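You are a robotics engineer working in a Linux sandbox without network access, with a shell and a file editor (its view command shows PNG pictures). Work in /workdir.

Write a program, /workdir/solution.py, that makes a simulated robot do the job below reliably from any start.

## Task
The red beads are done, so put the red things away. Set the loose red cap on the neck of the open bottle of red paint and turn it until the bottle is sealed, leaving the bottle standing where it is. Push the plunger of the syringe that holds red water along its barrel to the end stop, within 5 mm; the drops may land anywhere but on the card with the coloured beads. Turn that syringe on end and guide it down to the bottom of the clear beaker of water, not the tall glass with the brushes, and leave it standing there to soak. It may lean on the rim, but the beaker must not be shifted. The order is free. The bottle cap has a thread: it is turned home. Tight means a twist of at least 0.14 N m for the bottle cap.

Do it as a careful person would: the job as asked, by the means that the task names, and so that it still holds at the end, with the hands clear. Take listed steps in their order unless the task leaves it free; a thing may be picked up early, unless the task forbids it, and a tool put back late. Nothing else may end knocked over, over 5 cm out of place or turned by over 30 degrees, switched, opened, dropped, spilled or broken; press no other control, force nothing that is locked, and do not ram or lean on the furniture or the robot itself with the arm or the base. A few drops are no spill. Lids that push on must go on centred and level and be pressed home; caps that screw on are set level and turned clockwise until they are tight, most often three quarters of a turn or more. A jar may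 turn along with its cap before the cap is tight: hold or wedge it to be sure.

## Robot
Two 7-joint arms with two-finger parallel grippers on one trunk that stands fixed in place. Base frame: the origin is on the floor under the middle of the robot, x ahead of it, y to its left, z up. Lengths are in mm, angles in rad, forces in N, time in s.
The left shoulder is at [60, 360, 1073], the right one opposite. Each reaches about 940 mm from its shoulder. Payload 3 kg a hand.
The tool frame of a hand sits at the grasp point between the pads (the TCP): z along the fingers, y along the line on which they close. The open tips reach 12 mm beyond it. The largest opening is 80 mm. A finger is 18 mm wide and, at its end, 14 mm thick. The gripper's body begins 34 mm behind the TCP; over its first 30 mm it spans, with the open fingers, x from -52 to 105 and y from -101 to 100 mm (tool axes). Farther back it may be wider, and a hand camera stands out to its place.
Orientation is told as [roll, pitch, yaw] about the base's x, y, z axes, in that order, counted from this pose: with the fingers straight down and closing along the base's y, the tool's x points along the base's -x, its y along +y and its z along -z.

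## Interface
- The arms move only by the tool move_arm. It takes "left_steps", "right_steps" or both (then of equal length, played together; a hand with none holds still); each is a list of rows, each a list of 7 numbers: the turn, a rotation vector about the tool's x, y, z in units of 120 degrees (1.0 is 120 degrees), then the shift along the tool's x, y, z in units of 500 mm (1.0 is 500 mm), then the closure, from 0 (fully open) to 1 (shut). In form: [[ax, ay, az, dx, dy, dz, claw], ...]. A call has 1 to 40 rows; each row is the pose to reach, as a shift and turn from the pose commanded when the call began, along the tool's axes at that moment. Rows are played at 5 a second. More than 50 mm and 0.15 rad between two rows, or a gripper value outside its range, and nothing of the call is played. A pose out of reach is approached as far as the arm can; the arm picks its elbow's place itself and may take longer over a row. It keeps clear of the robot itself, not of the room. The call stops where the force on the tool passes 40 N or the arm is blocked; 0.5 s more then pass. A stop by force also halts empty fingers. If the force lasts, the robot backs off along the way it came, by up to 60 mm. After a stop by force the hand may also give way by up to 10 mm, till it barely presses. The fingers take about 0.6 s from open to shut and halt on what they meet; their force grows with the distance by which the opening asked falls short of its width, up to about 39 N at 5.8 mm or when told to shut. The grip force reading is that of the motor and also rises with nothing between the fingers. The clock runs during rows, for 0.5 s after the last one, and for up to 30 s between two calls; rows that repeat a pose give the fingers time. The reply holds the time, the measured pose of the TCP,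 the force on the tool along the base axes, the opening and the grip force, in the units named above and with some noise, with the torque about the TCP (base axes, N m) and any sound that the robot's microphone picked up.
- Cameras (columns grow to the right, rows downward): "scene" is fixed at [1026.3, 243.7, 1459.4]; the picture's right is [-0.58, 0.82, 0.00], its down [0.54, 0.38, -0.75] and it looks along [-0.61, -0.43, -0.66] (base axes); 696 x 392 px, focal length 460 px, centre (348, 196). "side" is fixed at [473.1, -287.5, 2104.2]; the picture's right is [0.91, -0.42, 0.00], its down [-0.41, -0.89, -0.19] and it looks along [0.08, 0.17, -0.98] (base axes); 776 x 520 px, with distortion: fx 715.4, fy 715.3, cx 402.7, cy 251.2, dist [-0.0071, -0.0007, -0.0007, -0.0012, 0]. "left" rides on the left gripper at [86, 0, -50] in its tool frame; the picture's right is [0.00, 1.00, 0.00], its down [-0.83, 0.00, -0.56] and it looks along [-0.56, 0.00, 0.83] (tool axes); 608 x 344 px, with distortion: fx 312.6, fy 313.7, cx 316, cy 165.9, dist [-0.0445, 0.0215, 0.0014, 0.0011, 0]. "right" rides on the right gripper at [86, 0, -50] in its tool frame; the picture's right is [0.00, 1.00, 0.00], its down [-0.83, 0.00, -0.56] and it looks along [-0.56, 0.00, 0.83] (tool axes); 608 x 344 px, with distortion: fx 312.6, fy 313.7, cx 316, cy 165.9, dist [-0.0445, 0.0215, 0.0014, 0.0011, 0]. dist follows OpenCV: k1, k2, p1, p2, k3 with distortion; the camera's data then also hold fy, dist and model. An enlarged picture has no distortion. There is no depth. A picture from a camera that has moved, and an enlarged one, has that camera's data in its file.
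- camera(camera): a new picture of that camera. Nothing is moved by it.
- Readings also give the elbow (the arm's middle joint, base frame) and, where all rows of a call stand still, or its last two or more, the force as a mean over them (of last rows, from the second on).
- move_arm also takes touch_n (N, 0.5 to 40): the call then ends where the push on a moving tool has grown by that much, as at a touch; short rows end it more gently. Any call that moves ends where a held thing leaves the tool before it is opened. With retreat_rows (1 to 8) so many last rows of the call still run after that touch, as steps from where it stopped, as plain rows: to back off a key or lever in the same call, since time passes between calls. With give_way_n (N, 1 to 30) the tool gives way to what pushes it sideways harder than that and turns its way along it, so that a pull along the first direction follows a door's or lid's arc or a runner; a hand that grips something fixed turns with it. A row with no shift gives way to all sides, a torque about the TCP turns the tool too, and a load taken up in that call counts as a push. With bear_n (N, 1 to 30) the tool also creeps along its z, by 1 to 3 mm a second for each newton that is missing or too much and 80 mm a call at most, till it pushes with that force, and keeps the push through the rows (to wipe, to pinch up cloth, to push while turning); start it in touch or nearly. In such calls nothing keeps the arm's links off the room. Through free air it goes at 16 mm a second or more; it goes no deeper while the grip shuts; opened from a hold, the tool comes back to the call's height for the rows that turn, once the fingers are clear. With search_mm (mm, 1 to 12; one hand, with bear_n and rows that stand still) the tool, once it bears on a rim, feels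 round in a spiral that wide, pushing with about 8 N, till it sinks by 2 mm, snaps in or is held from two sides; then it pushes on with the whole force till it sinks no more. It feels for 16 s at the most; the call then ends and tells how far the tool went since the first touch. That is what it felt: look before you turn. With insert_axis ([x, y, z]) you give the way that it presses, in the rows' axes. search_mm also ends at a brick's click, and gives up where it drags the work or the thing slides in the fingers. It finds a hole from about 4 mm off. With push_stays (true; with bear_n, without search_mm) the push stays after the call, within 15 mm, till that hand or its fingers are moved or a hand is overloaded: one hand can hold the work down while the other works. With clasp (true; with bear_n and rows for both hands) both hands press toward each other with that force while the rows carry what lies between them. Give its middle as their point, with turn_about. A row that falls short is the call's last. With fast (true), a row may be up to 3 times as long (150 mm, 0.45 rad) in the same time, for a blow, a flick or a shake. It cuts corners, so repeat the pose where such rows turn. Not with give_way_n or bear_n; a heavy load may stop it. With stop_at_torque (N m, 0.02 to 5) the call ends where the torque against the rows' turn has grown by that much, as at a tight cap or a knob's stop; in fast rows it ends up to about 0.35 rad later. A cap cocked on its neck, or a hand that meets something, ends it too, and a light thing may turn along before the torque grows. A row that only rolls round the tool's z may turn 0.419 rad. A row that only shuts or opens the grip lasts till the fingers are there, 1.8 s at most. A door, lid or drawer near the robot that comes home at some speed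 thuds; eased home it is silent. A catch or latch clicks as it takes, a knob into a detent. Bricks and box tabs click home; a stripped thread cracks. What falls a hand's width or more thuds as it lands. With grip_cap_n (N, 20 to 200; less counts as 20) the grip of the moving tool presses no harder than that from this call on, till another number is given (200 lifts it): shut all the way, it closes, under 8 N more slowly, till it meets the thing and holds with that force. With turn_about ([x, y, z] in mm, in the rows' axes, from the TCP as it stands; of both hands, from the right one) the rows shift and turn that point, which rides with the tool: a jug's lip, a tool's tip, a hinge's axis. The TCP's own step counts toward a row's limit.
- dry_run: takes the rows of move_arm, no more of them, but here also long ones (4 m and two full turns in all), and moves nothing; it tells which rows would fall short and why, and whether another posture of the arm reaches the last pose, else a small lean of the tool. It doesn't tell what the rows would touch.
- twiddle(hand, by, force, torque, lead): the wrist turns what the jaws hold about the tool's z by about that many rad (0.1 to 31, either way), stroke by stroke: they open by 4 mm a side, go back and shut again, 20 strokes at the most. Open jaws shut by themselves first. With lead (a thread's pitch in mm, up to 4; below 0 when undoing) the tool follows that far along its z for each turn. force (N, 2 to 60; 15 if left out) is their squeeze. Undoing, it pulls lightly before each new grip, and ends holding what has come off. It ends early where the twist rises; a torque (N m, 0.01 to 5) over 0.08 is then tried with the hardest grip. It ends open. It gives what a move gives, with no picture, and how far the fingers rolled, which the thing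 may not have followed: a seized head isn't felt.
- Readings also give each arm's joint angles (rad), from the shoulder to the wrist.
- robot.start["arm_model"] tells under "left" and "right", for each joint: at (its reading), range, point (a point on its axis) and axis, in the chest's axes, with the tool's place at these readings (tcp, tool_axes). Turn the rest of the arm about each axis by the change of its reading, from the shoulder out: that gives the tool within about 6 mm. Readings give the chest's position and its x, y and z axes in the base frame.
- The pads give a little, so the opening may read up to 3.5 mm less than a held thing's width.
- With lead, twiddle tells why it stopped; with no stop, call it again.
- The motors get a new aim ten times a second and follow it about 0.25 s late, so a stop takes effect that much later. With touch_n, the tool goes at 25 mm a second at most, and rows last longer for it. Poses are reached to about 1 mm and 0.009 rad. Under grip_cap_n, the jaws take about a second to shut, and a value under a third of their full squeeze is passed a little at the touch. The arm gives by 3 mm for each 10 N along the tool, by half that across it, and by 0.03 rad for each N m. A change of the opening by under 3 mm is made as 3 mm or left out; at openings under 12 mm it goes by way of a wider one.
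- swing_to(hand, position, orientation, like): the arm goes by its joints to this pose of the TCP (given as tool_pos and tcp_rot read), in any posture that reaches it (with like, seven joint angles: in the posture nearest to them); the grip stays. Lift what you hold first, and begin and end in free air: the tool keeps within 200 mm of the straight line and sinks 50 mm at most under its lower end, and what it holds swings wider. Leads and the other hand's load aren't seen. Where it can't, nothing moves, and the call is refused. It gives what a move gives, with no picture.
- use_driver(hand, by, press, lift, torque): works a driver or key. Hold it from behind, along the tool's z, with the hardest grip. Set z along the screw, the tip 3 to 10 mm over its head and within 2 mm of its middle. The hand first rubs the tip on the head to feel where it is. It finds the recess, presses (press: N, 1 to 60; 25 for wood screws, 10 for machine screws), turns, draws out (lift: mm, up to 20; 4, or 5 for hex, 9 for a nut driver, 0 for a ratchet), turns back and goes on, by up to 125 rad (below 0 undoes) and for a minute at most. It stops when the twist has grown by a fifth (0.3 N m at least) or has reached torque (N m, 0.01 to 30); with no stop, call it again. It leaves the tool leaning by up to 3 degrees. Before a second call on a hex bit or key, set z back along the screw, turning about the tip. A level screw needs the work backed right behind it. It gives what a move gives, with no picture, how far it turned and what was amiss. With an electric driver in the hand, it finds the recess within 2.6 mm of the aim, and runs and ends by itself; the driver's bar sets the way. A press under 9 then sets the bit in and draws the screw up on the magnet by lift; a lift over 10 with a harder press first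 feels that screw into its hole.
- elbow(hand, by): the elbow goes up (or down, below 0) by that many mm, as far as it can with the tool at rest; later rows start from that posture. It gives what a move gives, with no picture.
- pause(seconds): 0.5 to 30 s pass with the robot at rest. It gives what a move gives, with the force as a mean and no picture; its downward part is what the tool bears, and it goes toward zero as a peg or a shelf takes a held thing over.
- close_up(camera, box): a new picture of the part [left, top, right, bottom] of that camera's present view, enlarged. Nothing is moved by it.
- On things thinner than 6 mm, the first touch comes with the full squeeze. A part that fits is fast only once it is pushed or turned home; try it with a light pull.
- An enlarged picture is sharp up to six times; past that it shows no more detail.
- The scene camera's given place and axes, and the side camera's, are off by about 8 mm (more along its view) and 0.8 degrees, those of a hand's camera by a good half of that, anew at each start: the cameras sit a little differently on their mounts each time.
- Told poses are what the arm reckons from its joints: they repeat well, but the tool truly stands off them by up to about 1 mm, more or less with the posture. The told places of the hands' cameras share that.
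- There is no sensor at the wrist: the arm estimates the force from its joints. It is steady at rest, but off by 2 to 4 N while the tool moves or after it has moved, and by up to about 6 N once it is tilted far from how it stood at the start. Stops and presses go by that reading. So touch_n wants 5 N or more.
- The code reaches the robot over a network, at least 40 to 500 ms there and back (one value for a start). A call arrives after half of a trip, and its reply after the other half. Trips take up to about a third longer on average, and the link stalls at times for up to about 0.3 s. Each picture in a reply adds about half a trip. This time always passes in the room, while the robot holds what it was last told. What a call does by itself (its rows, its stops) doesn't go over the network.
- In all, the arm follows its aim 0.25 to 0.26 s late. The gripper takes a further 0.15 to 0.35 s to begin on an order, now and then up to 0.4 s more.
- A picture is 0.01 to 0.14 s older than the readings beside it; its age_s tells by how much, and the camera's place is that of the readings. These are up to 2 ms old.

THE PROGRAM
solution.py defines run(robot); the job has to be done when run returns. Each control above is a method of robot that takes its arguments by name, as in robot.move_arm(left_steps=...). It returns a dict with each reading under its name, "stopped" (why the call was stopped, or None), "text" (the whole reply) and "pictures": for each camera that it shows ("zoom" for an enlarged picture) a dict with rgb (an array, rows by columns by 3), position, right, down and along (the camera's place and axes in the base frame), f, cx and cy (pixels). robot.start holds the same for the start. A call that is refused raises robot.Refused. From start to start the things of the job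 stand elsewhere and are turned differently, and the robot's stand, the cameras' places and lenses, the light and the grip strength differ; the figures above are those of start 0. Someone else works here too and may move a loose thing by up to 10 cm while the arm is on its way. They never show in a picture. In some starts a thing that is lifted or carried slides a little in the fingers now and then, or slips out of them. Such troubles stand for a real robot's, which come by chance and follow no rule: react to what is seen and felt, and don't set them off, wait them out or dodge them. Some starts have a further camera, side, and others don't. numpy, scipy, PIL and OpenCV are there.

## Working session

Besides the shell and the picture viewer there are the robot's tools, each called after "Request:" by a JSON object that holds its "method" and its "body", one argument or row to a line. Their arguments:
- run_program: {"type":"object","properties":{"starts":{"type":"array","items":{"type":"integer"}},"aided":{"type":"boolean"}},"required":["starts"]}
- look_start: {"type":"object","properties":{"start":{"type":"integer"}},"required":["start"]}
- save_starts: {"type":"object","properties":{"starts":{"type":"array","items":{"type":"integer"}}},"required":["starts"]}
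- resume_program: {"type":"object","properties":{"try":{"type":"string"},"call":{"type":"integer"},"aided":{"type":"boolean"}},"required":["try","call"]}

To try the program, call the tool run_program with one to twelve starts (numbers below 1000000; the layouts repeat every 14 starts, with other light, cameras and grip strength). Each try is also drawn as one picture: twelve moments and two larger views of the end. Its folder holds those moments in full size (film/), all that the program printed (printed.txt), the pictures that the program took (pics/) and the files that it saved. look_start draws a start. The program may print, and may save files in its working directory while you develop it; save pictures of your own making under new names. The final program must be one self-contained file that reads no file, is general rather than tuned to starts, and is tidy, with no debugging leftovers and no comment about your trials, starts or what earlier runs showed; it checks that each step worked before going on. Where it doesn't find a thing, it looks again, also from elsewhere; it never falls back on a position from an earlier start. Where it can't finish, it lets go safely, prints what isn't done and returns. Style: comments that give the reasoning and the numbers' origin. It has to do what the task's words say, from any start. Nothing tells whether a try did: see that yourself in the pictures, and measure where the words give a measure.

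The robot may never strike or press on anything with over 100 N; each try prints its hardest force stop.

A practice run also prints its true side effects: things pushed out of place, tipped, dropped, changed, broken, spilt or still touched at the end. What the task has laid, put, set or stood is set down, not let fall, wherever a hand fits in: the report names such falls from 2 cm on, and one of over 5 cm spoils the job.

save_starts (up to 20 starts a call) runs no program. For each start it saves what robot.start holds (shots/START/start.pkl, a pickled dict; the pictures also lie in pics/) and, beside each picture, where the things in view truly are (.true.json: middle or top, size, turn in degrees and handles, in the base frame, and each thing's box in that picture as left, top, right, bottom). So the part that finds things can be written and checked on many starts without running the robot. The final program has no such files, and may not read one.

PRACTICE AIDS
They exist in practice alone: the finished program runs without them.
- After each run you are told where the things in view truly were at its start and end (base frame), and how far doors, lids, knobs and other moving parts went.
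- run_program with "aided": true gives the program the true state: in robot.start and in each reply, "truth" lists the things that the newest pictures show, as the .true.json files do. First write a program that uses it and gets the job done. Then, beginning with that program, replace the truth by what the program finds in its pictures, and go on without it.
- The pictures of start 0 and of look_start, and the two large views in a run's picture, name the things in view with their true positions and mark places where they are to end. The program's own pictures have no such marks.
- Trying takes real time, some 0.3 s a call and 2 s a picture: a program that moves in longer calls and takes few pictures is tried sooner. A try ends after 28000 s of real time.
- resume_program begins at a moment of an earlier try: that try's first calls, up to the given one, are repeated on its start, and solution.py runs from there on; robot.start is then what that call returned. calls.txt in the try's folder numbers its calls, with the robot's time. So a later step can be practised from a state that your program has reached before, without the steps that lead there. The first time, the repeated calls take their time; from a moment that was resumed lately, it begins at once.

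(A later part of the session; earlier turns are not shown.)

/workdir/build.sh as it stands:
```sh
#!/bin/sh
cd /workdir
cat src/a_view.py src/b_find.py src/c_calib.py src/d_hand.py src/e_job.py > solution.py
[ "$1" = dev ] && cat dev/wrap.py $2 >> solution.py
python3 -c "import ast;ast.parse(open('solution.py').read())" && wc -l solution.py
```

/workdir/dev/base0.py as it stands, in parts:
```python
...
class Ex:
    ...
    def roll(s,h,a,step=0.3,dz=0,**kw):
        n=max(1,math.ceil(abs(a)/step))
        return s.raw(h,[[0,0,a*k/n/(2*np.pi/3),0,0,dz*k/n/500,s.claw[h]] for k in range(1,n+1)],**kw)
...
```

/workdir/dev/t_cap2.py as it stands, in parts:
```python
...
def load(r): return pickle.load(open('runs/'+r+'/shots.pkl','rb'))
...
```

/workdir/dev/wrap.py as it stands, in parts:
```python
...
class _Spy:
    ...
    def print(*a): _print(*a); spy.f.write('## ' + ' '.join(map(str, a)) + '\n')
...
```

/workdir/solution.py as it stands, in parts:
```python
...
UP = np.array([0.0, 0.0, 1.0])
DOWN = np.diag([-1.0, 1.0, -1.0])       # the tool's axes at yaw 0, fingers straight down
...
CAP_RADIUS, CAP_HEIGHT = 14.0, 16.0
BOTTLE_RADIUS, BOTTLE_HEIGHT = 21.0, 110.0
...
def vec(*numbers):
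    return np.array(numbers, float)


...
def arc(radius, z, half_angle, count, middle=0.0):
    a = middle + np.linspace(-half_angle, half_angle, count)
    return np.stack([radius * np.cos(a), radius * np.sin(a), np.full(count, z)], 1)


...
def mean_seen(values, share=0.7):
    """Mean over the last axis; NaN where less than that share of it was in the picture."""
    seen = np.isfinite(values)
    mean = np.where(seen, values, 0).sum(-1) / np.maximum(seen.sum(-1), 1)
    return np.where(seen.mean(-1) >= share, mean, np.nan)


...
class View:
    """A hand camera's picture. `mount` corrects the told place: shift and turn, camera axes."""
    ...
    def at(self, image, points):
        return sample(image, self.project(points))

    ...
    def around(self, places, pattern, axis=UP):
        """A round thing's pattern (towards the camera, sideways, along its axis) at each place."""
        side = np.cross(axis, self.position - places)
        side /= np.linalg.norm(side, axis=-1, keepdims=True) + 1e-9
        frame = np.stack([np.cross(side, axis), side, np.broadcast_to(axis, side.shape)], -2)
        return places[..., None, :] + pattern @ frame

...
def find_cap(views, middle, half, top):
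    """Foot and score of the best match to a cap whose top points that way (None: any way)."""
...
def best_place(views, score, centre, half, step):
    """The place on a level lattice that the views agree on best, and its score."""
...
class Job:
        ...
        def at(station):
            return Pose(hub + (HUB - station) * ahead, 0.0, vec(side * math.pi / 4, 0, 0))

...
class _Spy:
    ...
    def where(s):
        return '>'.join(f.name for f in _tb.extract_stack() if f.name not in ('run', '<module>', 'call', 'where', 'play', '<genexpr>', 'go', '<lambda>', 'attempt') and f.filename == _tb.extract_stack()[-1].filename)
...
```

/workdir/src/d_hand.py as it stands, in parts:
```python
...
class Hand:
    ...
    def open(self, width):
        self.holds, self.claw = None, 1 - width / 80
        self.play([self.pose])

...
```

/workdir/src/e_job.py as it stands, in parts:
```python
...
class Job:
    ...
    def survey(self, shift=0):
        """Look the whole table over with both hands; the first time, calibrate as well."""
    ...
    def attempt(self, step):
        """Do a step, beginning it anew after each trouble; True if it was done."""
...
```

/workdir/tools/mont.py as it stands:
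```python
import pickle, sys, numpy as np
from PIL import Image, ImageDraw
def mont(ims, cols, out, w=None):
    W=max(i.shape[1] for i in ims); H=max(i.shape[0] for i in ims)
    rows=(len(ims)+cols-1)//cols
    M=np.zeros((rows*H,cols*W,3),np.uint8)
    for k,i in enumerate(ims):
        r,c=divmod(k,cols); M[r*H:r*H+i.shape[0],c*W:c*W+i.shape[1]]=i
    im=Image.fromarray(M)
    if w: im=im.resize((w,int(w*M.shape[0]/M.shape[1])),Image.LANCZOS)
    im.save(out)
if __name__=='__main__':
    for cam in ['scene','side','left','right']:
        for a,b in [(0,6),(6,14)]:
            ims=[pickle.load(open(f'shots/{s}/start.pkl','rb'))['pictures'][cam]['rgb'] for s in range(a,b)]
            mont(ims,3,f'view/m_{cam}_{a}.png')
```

View /workdir/view/seat1.png

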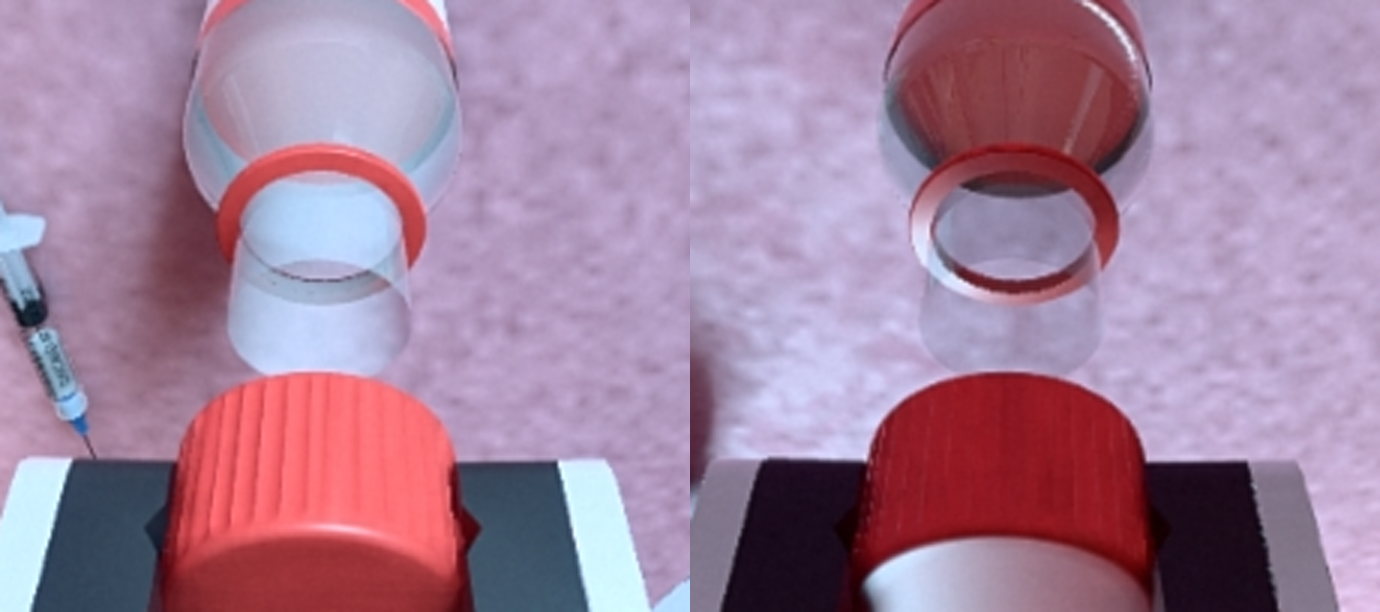

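```bash
cd /workdir && tools/lg runs/016_start10 | grep -E "tighten|##" | grep -v "cam right$" | sed -E 's/tighten>stroke>//; s/Tz[-0-9.]+ //' | cut -c1-150 | tail -32; python3 - <<'E'
import json,glob,numpy as np
for s in range(14):
    T={}
    for f in glob.glob(f'shots/{s}/pics/*.true.json'):
        for t in json.load(open(f)): T[t['name']]=t
    b=np.array(T['bottle of red watercolour']['centre'][:2])
    tall=[(n[:14],t['centre'][:2],t['foot_top_z'][1]) for n,t in T.items() if 'foot_top_z' in t and t['foot_top_z'][1]>800 and 'red water' not in n]
    print(s,b,[(n,c,z) for n,c,z in tall if n!='lab beaker'] if s<2 else min((round(np.hypot(*(b-c))),n,z) for n,c,z in tall if n!='lab beaker'))
E
```

```text
134 press r [836.1,-152.4,873.6] [0.003,0.002,-2.529] F[-1.9,-1.2,15.6] w26.6 
135 press r [836.3,-152.4,873.6] [0.003,0.005,-2.529] F[-3.3,-1.3,20.3] w26.6 bot(835,-153,815,-19,1) cap(836,-153,866,-168,1)
136 press r [836.4,-152.5,873.6] [0.003,0.007,-2.529] F[-3.1,0.4,21.5] w26.6 
137 press r [837.2,-152.6,873.7] [-0.002,0.003,-2.531] F[-2.5,-1.1,30.2] w26.6 
138 press r [837.3,-151.2,873.6] [0.001,0.002,-2.721] F[-1.3,1.3,28.6] w26.6 bot(836,-151,815,-29,1) cap(836,-151,866,-179,1)
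140 press r [837.8,-151.6,873.3] [0.005,0.005,-2.925] F[4.3,2.3,29.3] w26.6 bot(837,-151,815,-41,0) cap(837,-152,866,170,0)
141 look cam right cap(837,-152,866,170,1)
142 press r [837.7,-153.1,872.4] [0.0,-0.007,-3.126] F[2.8,-1.1,25.3] w27.1 bot(838,-153,815,-53,1) cap(837,-153,866,158,1)
143 look cam right bot(838,-154,815,-53,1)
144 press r [837.6,-153.6,870.9] [-0.003,-0.003,-3.129] F[2.7,-1.1,28.9] w26.6 cap(837,-154,866,157,1)
145 press r [836.4,-154.2,870.7] [-0.002,0.0,2.955] F[-0.8,-5.1,31.6] w26.6 bot(836,-154,815,-65,0) cap(836,-154,866,146,0)
147 press r [836.7,-151.6,870.6] [0.0,0.0,2.763] F[-3.2,0.0,32.3] w26.6 bot(836,-152,815,-76,0) cap(836,-152,866,135,0)
149 press r [836.5,-153.2,870.7] [-0.002,0.002,2.56] F[0.9,-1.5,30.4] w26.6 bot(836,-153,815,-87,0) cap(836,-153,866,123,0)
151 press r [836.0,-153.0,870.7] [-0.002,0.004,2.361] F[0.7,-1.1,31.8] w26.6 bot(836,-153,815,-98,0) cap(836,-153,866,112,0)
153 press r [836.8,-151.3,870.6] [0.0,-0.003,2.166] F[-1.8,0.6,32.3] w26.6 bot(836,-151,815,-109,0) cap(837,-151,866,101,0)
155 press r [837.3,-152.1,870.8] [0.0,0.0,1.958] F[3.1,0.4,32.4] w26.6 bot(837,-152,815,-121,0) cap(837,-152,866,89,0)
157 press r [837.0,-152.0,870.8] [-0.002,0.0,1.761] F[3.9,2.7,29.7] w26.6 bot(837,-151,815,-132,0) cap(837,-151,866,78,0)
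159 press r [837.3,-151.6,870.8] [0.002,0.0,1.565] F[0.1,1.1,33.0] w26.6 bot(837,-151,815,-143,0) cap(837,-151,866,66,0)
161 release_cap>press r [837.1,-151.7,870.8] [-0.002,0.002,1.556] F[5.3,1.0,27.5] w26.6 bot(837,-151,815,-144,0)
162 release_cap>press r [837.1,-151.9,870.8] [0.002,-0.002,1.555] F[3.6,3.0,24.0] w26.6 
163 release_cap>press r [837.1,-151.7,870.8] [0.002,0.002,1.555] F[3.2,2.7,19.5] w26.6 
164 release_cap>press r [837.1,-151.7,870.8] [0.002,0.003,1.555] F[4.0,1.1,15.1] w26.6 
165 release_cap>press r [837.1,-151.7,870.8] [0.003,0.003,1.555] F[2.9,2.2,12.2] w26.6 
166 release_cap>press r [836.4,-151.7,870.7] [0.003,0.002,1.555] F[1.6,-0.5,7.3] w26.6 bot(836,-151,815,-144,0) cap(836,-151,866,66,0)
167 release_cap>press r [835.6,-152.0,870.7] [0.004,-0.002,1.555] F[1.3,-0.4,4.3] w26.6 bot(836,-152,815,-144,0) cap(836,-152,866,66,0)
168 release_cap>press r [835.4,-152.0,870.7] [0.005,-0.002,1.555] F[1.4,0.2,1.6] w26.6 bot(835,-152,815,-144,0) cap(835,-152,866,66,0)
169 release_cap r [835.0,-152.5,870.9] [-0.005,-0.007,-2.663] F[0.5,-1.0,2.5] w26.6 bot(834,-153,815,-26,0) cap(834,-153,866,-176,1)
170 release_cap>open r [834.9,-152.3,870.8] [-0.004,-0.007,-2.66] F[1.7,-0.8,0.4] w45.6 bot(834,-153,815,-25,0) cap(834,-153,866,-176,0)
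## threaded 288 True
171 tighten r [830.3,-152.7,907.8] [-0.004,-0.007,-2.669] F[0.6,0.1,-1.2] w45.6 
## push True 121.5
## bottom True 4.600000000000023Traceback (most recent call last):
  File "<stdin>", line 5, in <module>
TypeError: string indices must be integers, not 'str'
```

```bash
cd /workdir && python3 - <<'E'
import pickle,cv2,numpy as np,sys
sys.path.insert(0,'tools')
from mont import mont
ims=[]
for r in ('016_start27','016_start2'):
    S=pickle.load(open(f'runs/{r}/shots.pkl','rb'))
    sel=[s for s in S if 'empty_syringe' in s['where']]
    ims+=[np.asarray(s['pic']['rgb']) for s in sel]
mont(ims,3,'view/push1.png')
E
```

```text
(no output)
```

View /workdir/view/push1.png

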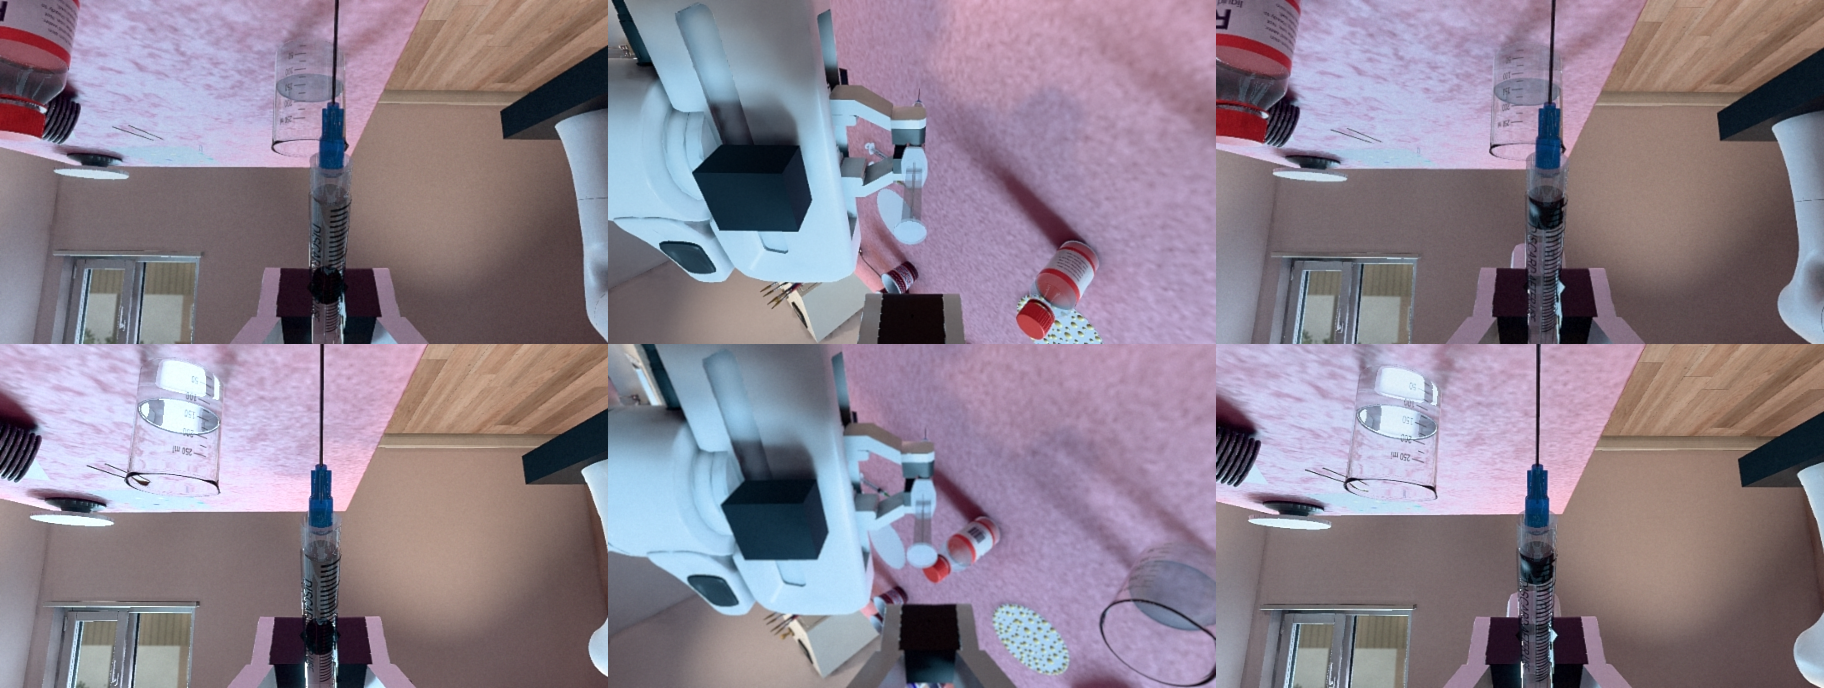

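```bash
cd /workdir && cat dev/t_label.py; cat > dev/x_syr.py <<'E'
def _run(robot):
    job = Job(robot)
    job.survey()
    job.attempt(job.soak_syringe)
E
./build.sh dev dev/x_syr.py; python3 - <<'E'
import json,glob,numpy as np
for s in range(14):
    T={}
    for f in glob.glob(f'shots/{s}/pics/*.true.json'):
        d=json.load(open(f))
        for t in (d if isinstance(d,list) else d['things']): T[t['name']]=t
    b=np.array(T['bottle of red watercolour']['centre'][:2])
    tall=[(n[:14],t['centre'][:2],t['foot_top_z'][1]) for n,t in T.items() if 'foot_top_z' in t and t['foot_top_z'][1]>800 and 'red water' not in n]
    print(s,b,[(n,c,z) for n,c,z in tall if n!='lab beaker'] if s<2 else min((round(np.hypot(*(b-c))),n,z) for n,c,z in tall if n!='lab beaker'))
E
```

```text
import pickle, sys, numpy as np
sys.path.insert(0,'/workdir'); sys.path.insert(0,'/workdir/tools')
from solution import *
from mont import mont
ims=[]
for r in sys.argv[1:]:
    S=[s for s in pickle.load(open(r+'/shots.pkl','rb')) if 'tighten' in s['where']]
    prev=None; out=[]; acc=np.zeros((29,360)); cnt=np.zeros((29,360))
    foot=vec(S[0]['pos'][0],S[0]['pos'][1],S[0]['table'])
    for s in S:
        v=View(s['pic'],s['mount']); st=label_strip(v,foot)
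        if prev is not None:
            L=[]
            for sh in range(-6,25):
                m=np.roll(prev[0],-sh,1); b=np.isfinite(m+st)
                L.append(np.corrcoef(m[b],st[b])[0,1] if b.sum()>300 else 0)
            out.append(f"{np.argmax(L)-6}/{prev[1]-s['T']['bot'][3]}:{max(L):.2f}")
        prev=(st,s['T']['bot'][3])
        if s['T']['bot'][3]-S[0]['T']['bot'][3] in (-1,0,1):
            acc+=np.nan_to_num(st); cnt+=np.isfinite(st)
    print(r,' '.join(out))
    im=np.clip(128+200*acc/np.maximum(cnt,1),0,255).astype(np.uint8)[::-1]
    ims.append(cv2.resize(np.dstack([im]*3),None,fx=3,fy=4))
mont(ims,1,'view/labels.png')
1126 solution.py
0 [ 626. -417.] []
1 [ 556. -128.] []Traceback (most recent call last):
  File "<stdin>", line 9, in <module>
ValueError: min() iterable argument is empty
```

Request:
{"method": "run_program", "body": {
  "starts": [21],
  "aided": true
}}

```text
start 21: the program ran to its end; ended at 105 s after 72 calls; force stops 0; side effects: none; picture: runs/017_start21/film.png
truly, at the start (base frame, mm): bottle of red watercolour middle [563.0, -3.0, 815.0], turned 153.0 degrees; blue-hub syringe plunger middle [700.0, 6.0, 767.0], slid to 30.6 (shut 0.0, open 53.0); blue-hub syringe middle [700.0, -56.0, 765.0], turned 0.0 degrees; lab beaker middle [645.0, 124.0, 807.0], turned 66.0 degrees; bottle cap middle [620.0, -150.0, 768.0], turned -90.0 degrees
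truly, at the end (base frame, mm): bottle of red watercolour middle [563.0, -3.0, 815.0], turned 153.0 degrees; blue-hub syringe plunger middle [671.0, 125.0, 849.0], slid to 0.0 (shut 0.0, open 53.0); blue-hub syringe middle [662.0, 125.0, 818.0], turned -21.0 degrees; lab beaker middle [645.0, 124.0, 807.0], turned 66.0 degrees
truly, parts that move: blue-hub syringe plunger slides from 0 (shut) to 53 (open) mm: 30.6 at the start, -0 to 30.6 on the way, 0 at the end; green-hub syringe plunger slides from 0 (shut) to 53 (open) mm: -0 at the start, -0 to -0 on the way, -0 at the end; yellow-hub syringe plunger slides from 0 (shut) to 53 (open) mm: 25.5 at the start, 25.5 to 25.5 on the way, 25.5 at the end
push True 124.2
bottom True 5.2999999999999545
```

```bash
cd /workdir && tools/lg runs/017_start21 | sed -n 28,80p | sed -E 's/Tz[-0-9.]+ //' | cut -c1-170; python3 dev/t_label.py runs/016_start10 runs/016_start2 runs/016_start23;  python3 - <<'E'
import json,glob,numpy as np
T={}
for f in glob.glob(f'shots/0/pics/*.true.json'):
    d=json.load(open(f))
    for t in (d if isinstance(d,list) else d['things']): T[t['name']]=t
print([(n,t['centre']) for n,t in T.items()])
E
```

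```text
28 _run>take>pick>look cam right
29 _run>take>pick>descend r [699.4,-27.9,917.3] [-0.002,0.002,1.55] F[-0.4,-0.5,-1.4] w27.9 
30 _run>take>pick>descend r [700.0,-26.7,817.8] [-0.005,0.0,1.559] F[-3.0,-2.5,-1.0] w27.9 
31 _run>take>pick>look cam right
32 _run>take>pick>settle r [699.3,-26.7,785.7] [0.003,-0.004,1.558] F[-0.3,-0.4,-0.2] w27.9 
33 _run>take>pick>settle r [699.6,-26.0,785.2] [0.003,-0.004,1.558] F[-0.1,-0.3,-0.1] w27.9 
34 _run>take>pick>settle r [699.5,-26.0,784.0] [0.003,-0.004,1.558] F[0.0,0.1,-0.5] w27.9 
35 _run>take>pick>settle r [699.1,-27.0,785.3] [0.003,-0.004,1.558] F[-0.7,-0.1,-0.4] w27.9 
36 _run>take>pick>settle r [699.3,-26.0,784.2] [-0.001,0.009,1.559] F[-1.9,-0.9,-0.7] w27.9 
37 _run>take>pick>touch r [699.3,-26.2,771.2] [0.0,0.009,1.559] F[-1.3,-0.7,-0.9] w27.9 {'touch_n': 5} TOUCH10 
38 _run>take>pick>settle r [700.2,-27.3,771.4] [-0.003,0.0,1.55] F[-1.0,-0.6,-1.0] w27.9 
39 _run>take>pick>settle r [699.1,-26.4,771.4] [0.002,-0.002,1.55] F[-1.3,-0.7,-1.4] w27.9 
40 _run>take>pick>grasp>shut r [699.7,-26.5,771.9] [0.004,-0.003,1.55] F[-0.6,-1.4,-2.8] w9.1 syr(700,-56,766,-1,91)
41 _run>empty_syringe>travel r [698.6,-27.0,918.2] [0.005,-0.003,1.55] F[-0.4,-0.7,-1.1] w9.1 syr(698,-57,912,-1,91)
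42 _run>empty_syringe>travel r [642.3,-94.6,947.9] [-0.009,-0.786,1.578] F[-4.2,0.7,-0.1] w9.1 syr(643,-111,922,0,136)
43 _run>empty_syringe>look cam right syr(643,-112,922,0,136)
44 _run>empty_syringe>shut l [449.3,420.2,1127.5] [-0.007,-0.003,0.0] F[-0.5,0.9,-0.3] w0.0 
45 _run>empty_syringe>travel l [640.7,25.3,1058.9] [-0.786,-0.002,0.003] F[-1.2,0.4,-1.1] w0.0 syr(643,-111,922,0,136)
46 _run>empty_syringe>settle l [642.0,-11.3,1017.9] [-0.785,0.002,-0.002] F[-1.1,1.2,0.8] w0.0 
47 _run>empty_syringe>settle l [642.0,-11.4,1018.0] [-0.785,0.002,-0.002] F[-1.1,1.2,0.8] w0.0 
48 _run>empty_syringe>settle l [641.8,-12.5,1019.2] [-0.785,0.002,-0.002] F[-1.0,1.3,0.3] w0.0 
49 _run>empty_syringe>look cam left
50 _run>empty_syringe>touch l [642.9,-56.8,975.0] [-0.785,0.002,-0.002] F[-0.5,1.4,0.9] w0.0 {'touch_n': 10} TOUCH36 plu(-0.0,) syr(644,-115,921,0,135)
## push True 124.2
51 _run>empty_syringe>look cam right syr(644,-115,920,0,135)
52 _run>empty_syringe l [641.6,-43.6,987.2] [-0.785,0.0,0.0] F[-0.7,0.9,0.3] w0.0 syr(644,-115,921,0,136)
53 _run>empty_syringe>open l [641.8,-43.3,987.4] [-0.787,-0.002,0.001] F[-0.8,0.5,0.2] w32.0 
54 _run>empty_syringe l [641.7,-66.6,964.5] [-0.787,-0.002,0.001] F[-1.7,0.6,0.4] w32.0 
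55 _run>empty_syringe>settle l [642.6,-67.1,963.7] [-0.784,0.007,0.002] F[-1.5,-0.4,0.0] w32.0 
56 _run>empty_syringe>grasp>shut l [642.5,-67.7,964.8] [-0.787,0.005,0.0] F[-1.5,-1.9,3.0] w11.8 syr(644,-114,920,0,134)
57 _run>empty_syringe>open r [643.0,-98.8,946.6] [-0.005,-0.776,1.571] F[-4.6,1.6,-0.6] w32.0 syr(644,-113,919,0,134)
58 _run>empty_syringe r [643.1,-168.8,974.8] [-0.005,-0.778,1.571] F[-3.1,0.7,-0.7] w32.0 
59 _run>park>travel r [449.9,-420.7,1128.8] [0.0,-0.002,-0.004] F[-1.2,0.3,-0.8] w32.0 
60 _run>stand_in_beaker>find>travel l [642.7,-67.0,1017.4] [-0.778,0.002,0.0] F[-1.6,0.9,-0.2] w11.8 syr(644,-113,972,0,134)
61 _run>stand_in_beaker>find>travel l [570.2,154.0,1027.0] [-0.004,0.0,-0.386] F[-2.6,0.5,0.8] w11.8 syr(571,153,962,-22,179)
62 _run>stand_in_beaker>find>look cam left
63 _run>stand_in_beaker>travel l [646.3,125.1,1016.7] [-0.005,0.0,-0.386] F[-1.0,0.7,0.2] w11.8 plu(0.1,) syr(647,124,952,-22,179)
64 _run>stand_in_beaker>travel l [645.0,125.2,984.0] [0.003,0.0,-0.386] F[-1.0,0.5,0.1] w11.8 syr(646,125,919,-22,180)
65 _run>stand_in_beaker>look cam left syr(646,125,920,-22,180)
66 _run>stand_in_beaker l [646.0,124.5,894.9] [0.003,0.0,-0.386] F[0.1,0.6,0.7] w11.8 syr(647,124,830,-22,180)
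67 _run>stand_in_beaker>touch l [646.5,124.1,884.5] [0.003,0.0,-0.386] F[-0.4,0.7,-0.6] w11.8 {'touch_n': 5} TOUCH8 plu(0.0,) syr(647,124,820,-22,180)
## bottom True 5.2999999999999545
68 _run>stand_in_beaker>open l [646.6,124.1,884.5] [0.003,0.0,-0.386] F[-0.4,0.7,-0.7] w23.8 syr(651,125,820,-22,176)
69 _run>stand_in_beaker>open l [646.6,124.0,884.5] [0.003,0.0,-0.386] F[-0.4,0.7,-0.6] w69.5 syr(662,125,818,-21,165)
70 _run>stand_in_beaker l [646.3,124.7,943.9] [0.003,0.0,-0.386] F[-0.6,0.7,0.0] w69.5 
71 _run>stand_in_beaker>look cam left
72 _run>park>travel l [448.6,420.0,1130.0] [-0.003,-0.001,-0.002] F[-1.2,0.9,0.7] w69.5 
runs/016_start10 0/0:0.82 0/0:0.75 -1/0:0.75 -1/0:0.80 0/0:0.86 -1/0:0.82 -1/0:0.90 0/0:0.94 0/0:0.91 0/0:0.93 -2/1:0.78 1/0:0.93 0/0:0.91 0/0:0.94 0/0:0.91 0/0:0.95 0/0:0.94 0/0:0.94 1/0:0.92 2/0:0.82 0/0:0.57 1/1:0.71 5/7:0.12 7/7:0.71 11/10:0.71 12/11:0.51 10/11:0.68 21/-29:0.09 9/11:0.60 14/12:0.60 16/12:0.67 14/12:0.66 4/11:0.66 16/11:0.54 11/11:0.79 7/11:0.46 11/12:0.87 12/11:0.88 10/11:0.81 -6/-118:0.00
runs/016_start2 0/0:0.92 0/0:0.91 -1/0:0.93 0/1:0.94 0/0:0.92 0/0:0.90 1/0:0.94 -1/0:0.90 0/0:0.87 0/0:0.78 0/0:0.78 0/0:0.66 -1/0:0.75 -1/0:0.79 0/0:0.78 -1/0:0.80 0/0:0.91 -1/0:0.88 -1/0:0.89 0/0:0.85 -1/0:0.81 -1/0:0.88 6/4:0.81 8/9:0.87 10/12:0.81 10/11:0.81 13/-32:0.26
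runs/016_start23 0/0:0.90 0/0:0.85 -1/0:0.85 1/0:0.85 0/0:0.81 -1/0:0.88 0/0:0.91 0/1:0.93 -1/0:0.97 0/0:0.94 -1/0:0.94 0/0:0.94 0/0:0.92 0/0:0.94 0/0:0.95 -1/0:0.95 -1/0:0.94 0/0:0.82 0/0:0.93 -1/0:0.91 -1/0:0.92 0/1:0.79 4/4:0.63 11/10:0.46 9/9:0.67 10/12:0.60 11/11:0.61 2/-35:0.25
[('bottle of red watercolour', [626.0, -417.0, 815.0]), ('blue-hub syringe plunger', [750.0, -44.0, 767.0]), ('blue-hub syringe', [750.0, -106.0, 765.0]), ('lab beaker', [688.0, 85.0, 807.0]), ('bottle cap', [670.0, -200.0, 768.0])]
```

View /workdir/start0/pics/000_side.png

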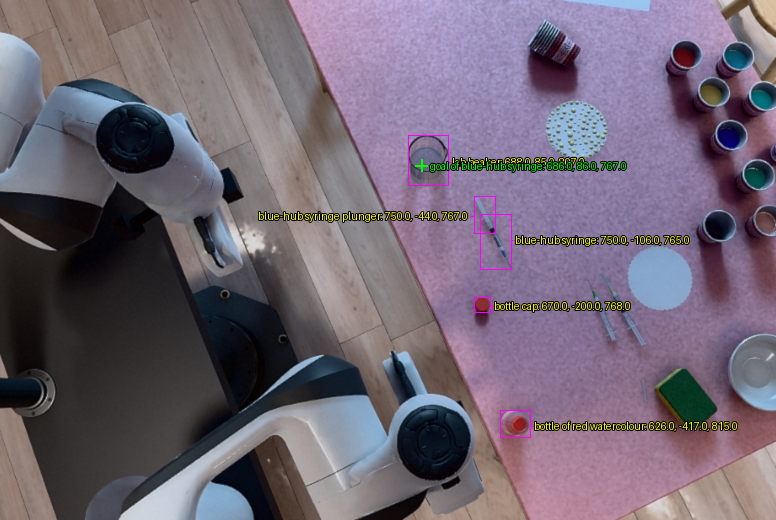

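```bash
cd /workdir && cat > dev/t_label2.py <<'E'
import pickle, sys, glob, numpy as np
sys.path.insert(0,'/workdir')
from solution import *
runs=sorted(glob.glob('runs/016*'))+sorted(glob.glob('runs/015*'))+sys.argv[1:]
def match(before, after, lifts, degrees):
    L=np.zeros((len(lifts),len(degrees)))
    for i,l in enumerate(lifts):
        for j,sh in enumerate(degrees):
            m=np.roll(before,(l,-sh),(0,1))[4:-4]; a=after[4:-4]; b=np.isfinite(m+a)
            L[i,j]=np.corrcoef(m[b],a[b])[0,1] if b.sum()>300 else 0
    L=L.max(0)
    return degrees[L.argmax()],L.max()
def strip(view, foot, blur):
    angles = np.radians(np.arange(360))
    ring = BOTTLE_RADIUS * np.stack([np.cos(angles), np.sin(angles), 0 * angles], 1)
    st = view.at(view.light, foot + ring + np.arange(20, 57.0)[:, None, None] * UP)
    towards = (view.position - foot) * vec(1, 1, 0)
    facing = ring @ towards > BOTTLE_RADIUS * np.linalg.norm(towards) * math.cos(1.0)
    return np.where(facing, np.roll(st, blur, 1) - np.roll(st, -blur, 1), np.nan)
for name,mix,lifts,blur in (('old',0,[0],2),('lift',0,range(-4,5),2),('hand',1,[0],2),('hand+lift',1,range(-4,5),2),('half+lift',0.5,range(-4,5),2),('hand+lift3',1,range(-4,5),3)):
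    E=[];C=[];out=[]
    for r in runs:
        try: S=[s for s in pickle.load(open(r+'/shots.pkl','rb')) if 'stroke' in s['where']]
        except Exception: continue
        if not S: continue
        prev=None
        for s in S:
            f0=vec(S[0]['pos'][0],S[0]['pos'][1],S[0]['table']); f1=vec(s['pos'][0],s['pos'][1],s['table'])
            v=View(s['pic'],s['mount']); st=strip(v,f0+(f1-f0)*mix,blur)
            if prev is not None:
                d,c=match(prev[0],st,lifts,np.arange(-4,17)); t=(prev[1]-s['T']['bot'][3]+180)%360-180
                if -3<t<16: E.append(d-t); C.append(c)
                if t>3 and r.endswith('t10'): out.append(f'{d}/{t}:{c:.2f}')
            prev=(st,s['T']['bot'][3])
    E=np.array(E);C=np.array(C)
    print(name,len(E),'bad',(abs(E)>3).sum(),'low',(C<0.5).sum(),'rms',round(np.sqrt((E[C>0.5]**2).mean()),2),'minC',C.min().round(2),' '.join(out))
E
python3 dev/t_label2.py
```

```text
old 144 bad 6 low 6 rms 1.47 minC 0.12 5/7:0.12 7/7:0.71 11/10:0.71 12/11:0.51 10/11:0.68 9/11:0.60 14/12:0.60 16/12:0.67 14/12:0.66 4/11:0.66 16/11:0.54 11/11:0.79 7/11:0.46 11/12:0.87 12/11:0.88 10/11:0.81
lift 144 bad 6 low 1 rms 1.51 minC 0.46 6/7:0.71 7/7:0.71 11/10:0.71 12/11:0.77 10/11:0.68 9/11:0.72 14/12:0.75 16/12:0.67 14/12:0.76 4/11:0.69 16/11:0.59 11/11:0.85 7/11:0.51 11/12:0.92 12/11:0.88 10/11:0.83
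hand 144 bad 0 low 1 rms 0.97 minC 0.43 6/7:0.73 7/7:0.72 10/10:0.68 12/11:0.74 11/11:0.75 9/11:0.72 13/12:0.67 13/12:0.82 11/12:0.83 11/11:0.90 12/11:0.89 11/11:0.84 12/11:0.92 11/12:0.93 11/11:0.95 12/11:0.83
hand+lift 144 bad 0 low 0 rms 1.0 minC 0.57 6/7:0.73 7/7:0.72 10/10:0.68 12/11:0.74 11/11:0.75 9/11:0.76 13/12:0.79 13/12:0.84 11/12:0.88 11/11:0.92 12/11:0.94 11/11:0.84 12/11:0.96 11/12:0.93 11/11:0.95 12/11:0.83
half+lift 144 bad 3 low 0 rms 1.2 minC 0.57 6/7:0.75 7/7:0.74 11/10:0.76 12/11:0.75 11/11:0.71 9/11:0.79 14/12:0.78 15/12:0.71 13/12:0.90 7/11:0.64 14/11:0.69 11/11:0.83 9/11:0.69 11/12:0.93 11/11:0.89 11/11:0.88
hand+lift3 144 bad 0 low 0 rms 1.03 minC 0.54 6/7:0.76 7/7:0.78 10/10:0.67 12/11:0.76 11/11:0.78 9/11:0.76 13/12:0.77 13/12:0.83 11/12:0.85 11/11:0.90 12/11:0.94 11/11:0.81 12/11:0.95 11/12:0.92 11/11:0.94 12/11:0.80
```

```bash
cd /workdir && cat > dev/t_inhand.py <<'E'
import pickle, sys, glob, numpy as np
sys.path.insert(0,'/workdir')
from solution import *
runs=sorted(glob.glob('runs/01[5-7]*'))
def pose_of(s):
    axes=Rotation.from_euler('xyz',s['rot']).as_matrix()@DOWN
    return vec(*s['pos']),axes
def cap_depth(view, place, axes):
    depths = np.arange(6, 28, 0.2)
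    rims = place + depths[:, None] * axes[:, 2]
    inner, outer = (view.at(view.red, view.around(rims, arc(CAP_RADIUS + m, -m, 1.0, 15))) for m in (-0.5, 0.5))
    sc=np.nan_to_num(mean_seen(inner-outer))
    return depths[sc.argmax()], sc.max(), np.sort(sc[abs(depths-depths[sc.argmax()])>2.5])[-1]
for r in runs:
    try: S=pickle.load(open(r+'/shots.pkl','rb'))
    except Exception: continue
    o=[]
    for s in S:
        if s['where'].endswith('sight_neck>look') and s['T']['bot'][2]<820:
            p,a=pose_of(s); d,sc,sec=cap_depth(View(s['pic'],s['mount'],True),p,a)
            o.append(f"{d:.1f}/{p[2]-s['T']['cap'][2]+8:.1f}({sc:.2f},{sec:.2f})")
    print(r[5:],' '.join(o[:8]))
    for s in S:
        if s['where'].endswith('tighten>look'):
            v=View(s['pic'],s['mount'],True); b=vec(*s['T']['bot'][:2],s['table'])
            pl,sc=find_cap([v],b+98*UP,12,UP)
            print('   top',(pl-b).round(1),round(sc,2), 'bottle',np.round(best_place([v],bottle_score,b,3,0.5)[1],2),end='')
        if 'soak' in s['where'] and ('find>look' in s['where']):
            v=View(s['pic'],s['mount']); b=vec(*s['T']['bot'][:2],s['table'])
            print(' ',np.round(best_place([v],bottle_score,b,3,0.5)[1],2),end='')
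    print()
E
python3 dev/t_inhand.py 2>&1 | grep -v Warn
cat > dev/t_inhand2.py <<'E'
import pickle, sys, glob, numpy as np
sys.path.insert(0,'/workdir'); sys.path.insert(0,'/workdir/tools')
from solution import *
from mont import mont
ims=[]
for r in sorted(glob.glob('runs/01[5-7]*')):
    try: S=pickle.load(open(r+'/shots.pkl','rb'))
    except Exception: continue
    sel=[s for s in S if 'empty_syringe' in s['where']]
    for s in sel[::2]:
        axes=Rotation.from_euler('xyz',s['rot']).as_matrix()@DOWN; p=vec(*s['pos'])
        v=View(s['pic'],s['mount'],True)
        st=np.arange(15,90,0.25); asd=np.arange(-9,9,0.25)
        P=p+8*axes[:,2]+(86-st)[:,None,None]*axes[:,0]+asd[None,:,None]*axes[:,1]
        ims.append(np.nan_to_num(v.at(v.rgb,P)).astype(np.uint8))
M=np.hstack(ims)
for k in range(20,90,10): M[(k-15)*4,::6]=(255,255,0)
cv2.imwrite('view/inhand.png',cv2.resize(M,None,fx=1.5,fy=1.5)[...,::-1])
E
python3 dev/t_inhand2.py
```

```text
015_start26 

016_start10 16.0/16.8(0.55,0.10) 16.2/16.5(0.50,0.10)
   top [ 0.1 -0.1 98. ] 0.98 bottle 0.99  0.0  0.0
016_start2 14.8/16.5(0.75,0.09) 14.4/16.4(0.53,0.08)
   top [-0.2  0.9 98. ] 1.0 bottle 0.96  0.0  0.85  0.0
016_start21 15.0/14.1(0.68,0.06) 16.4/16.3(0.41,0.03) 17.2/16.2(0.69,0.06) 17.0/18.0(0.41,0.03) 18.8/18.7(0.68,0.06) 18.6/19.1(0.41,0.03) 18.8/18.7(0.67,0.07) 17.0/17.8(0.39,0.04)

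016_start23 15.4/15.1(0.56,0.08) 16.6/16.2(0.41,0.03)
   top [-1.1  3.6 98. ] 1.0 bottle 0.89  0.86  0.0  0.0
016_start26 15.0/15.7(0.64,0.06) 14.8/15.2(0.54,0.03)
   top [-0.6  3.1 98. ] 0.99 bottle 0.93  0.0  0.0
016_start27 17.0/16.1(0.42,0.06) 16.4/15.4(0.67,0.07) 16.8/15.7(0.47,0.05) 16.0/15.1(0.56,0.11) 17.6/15.8(0.40,0.07) 16.0/15.5(0.38,0.12) 17.2/15.5(0.41,0.06) 16.8/15.8(0.57,0.10)
   top [ 3.5 -0.1 98. ] 0.99 bottle 0.94  0.0  0.0
017_start21 
  0.8  1.0
```

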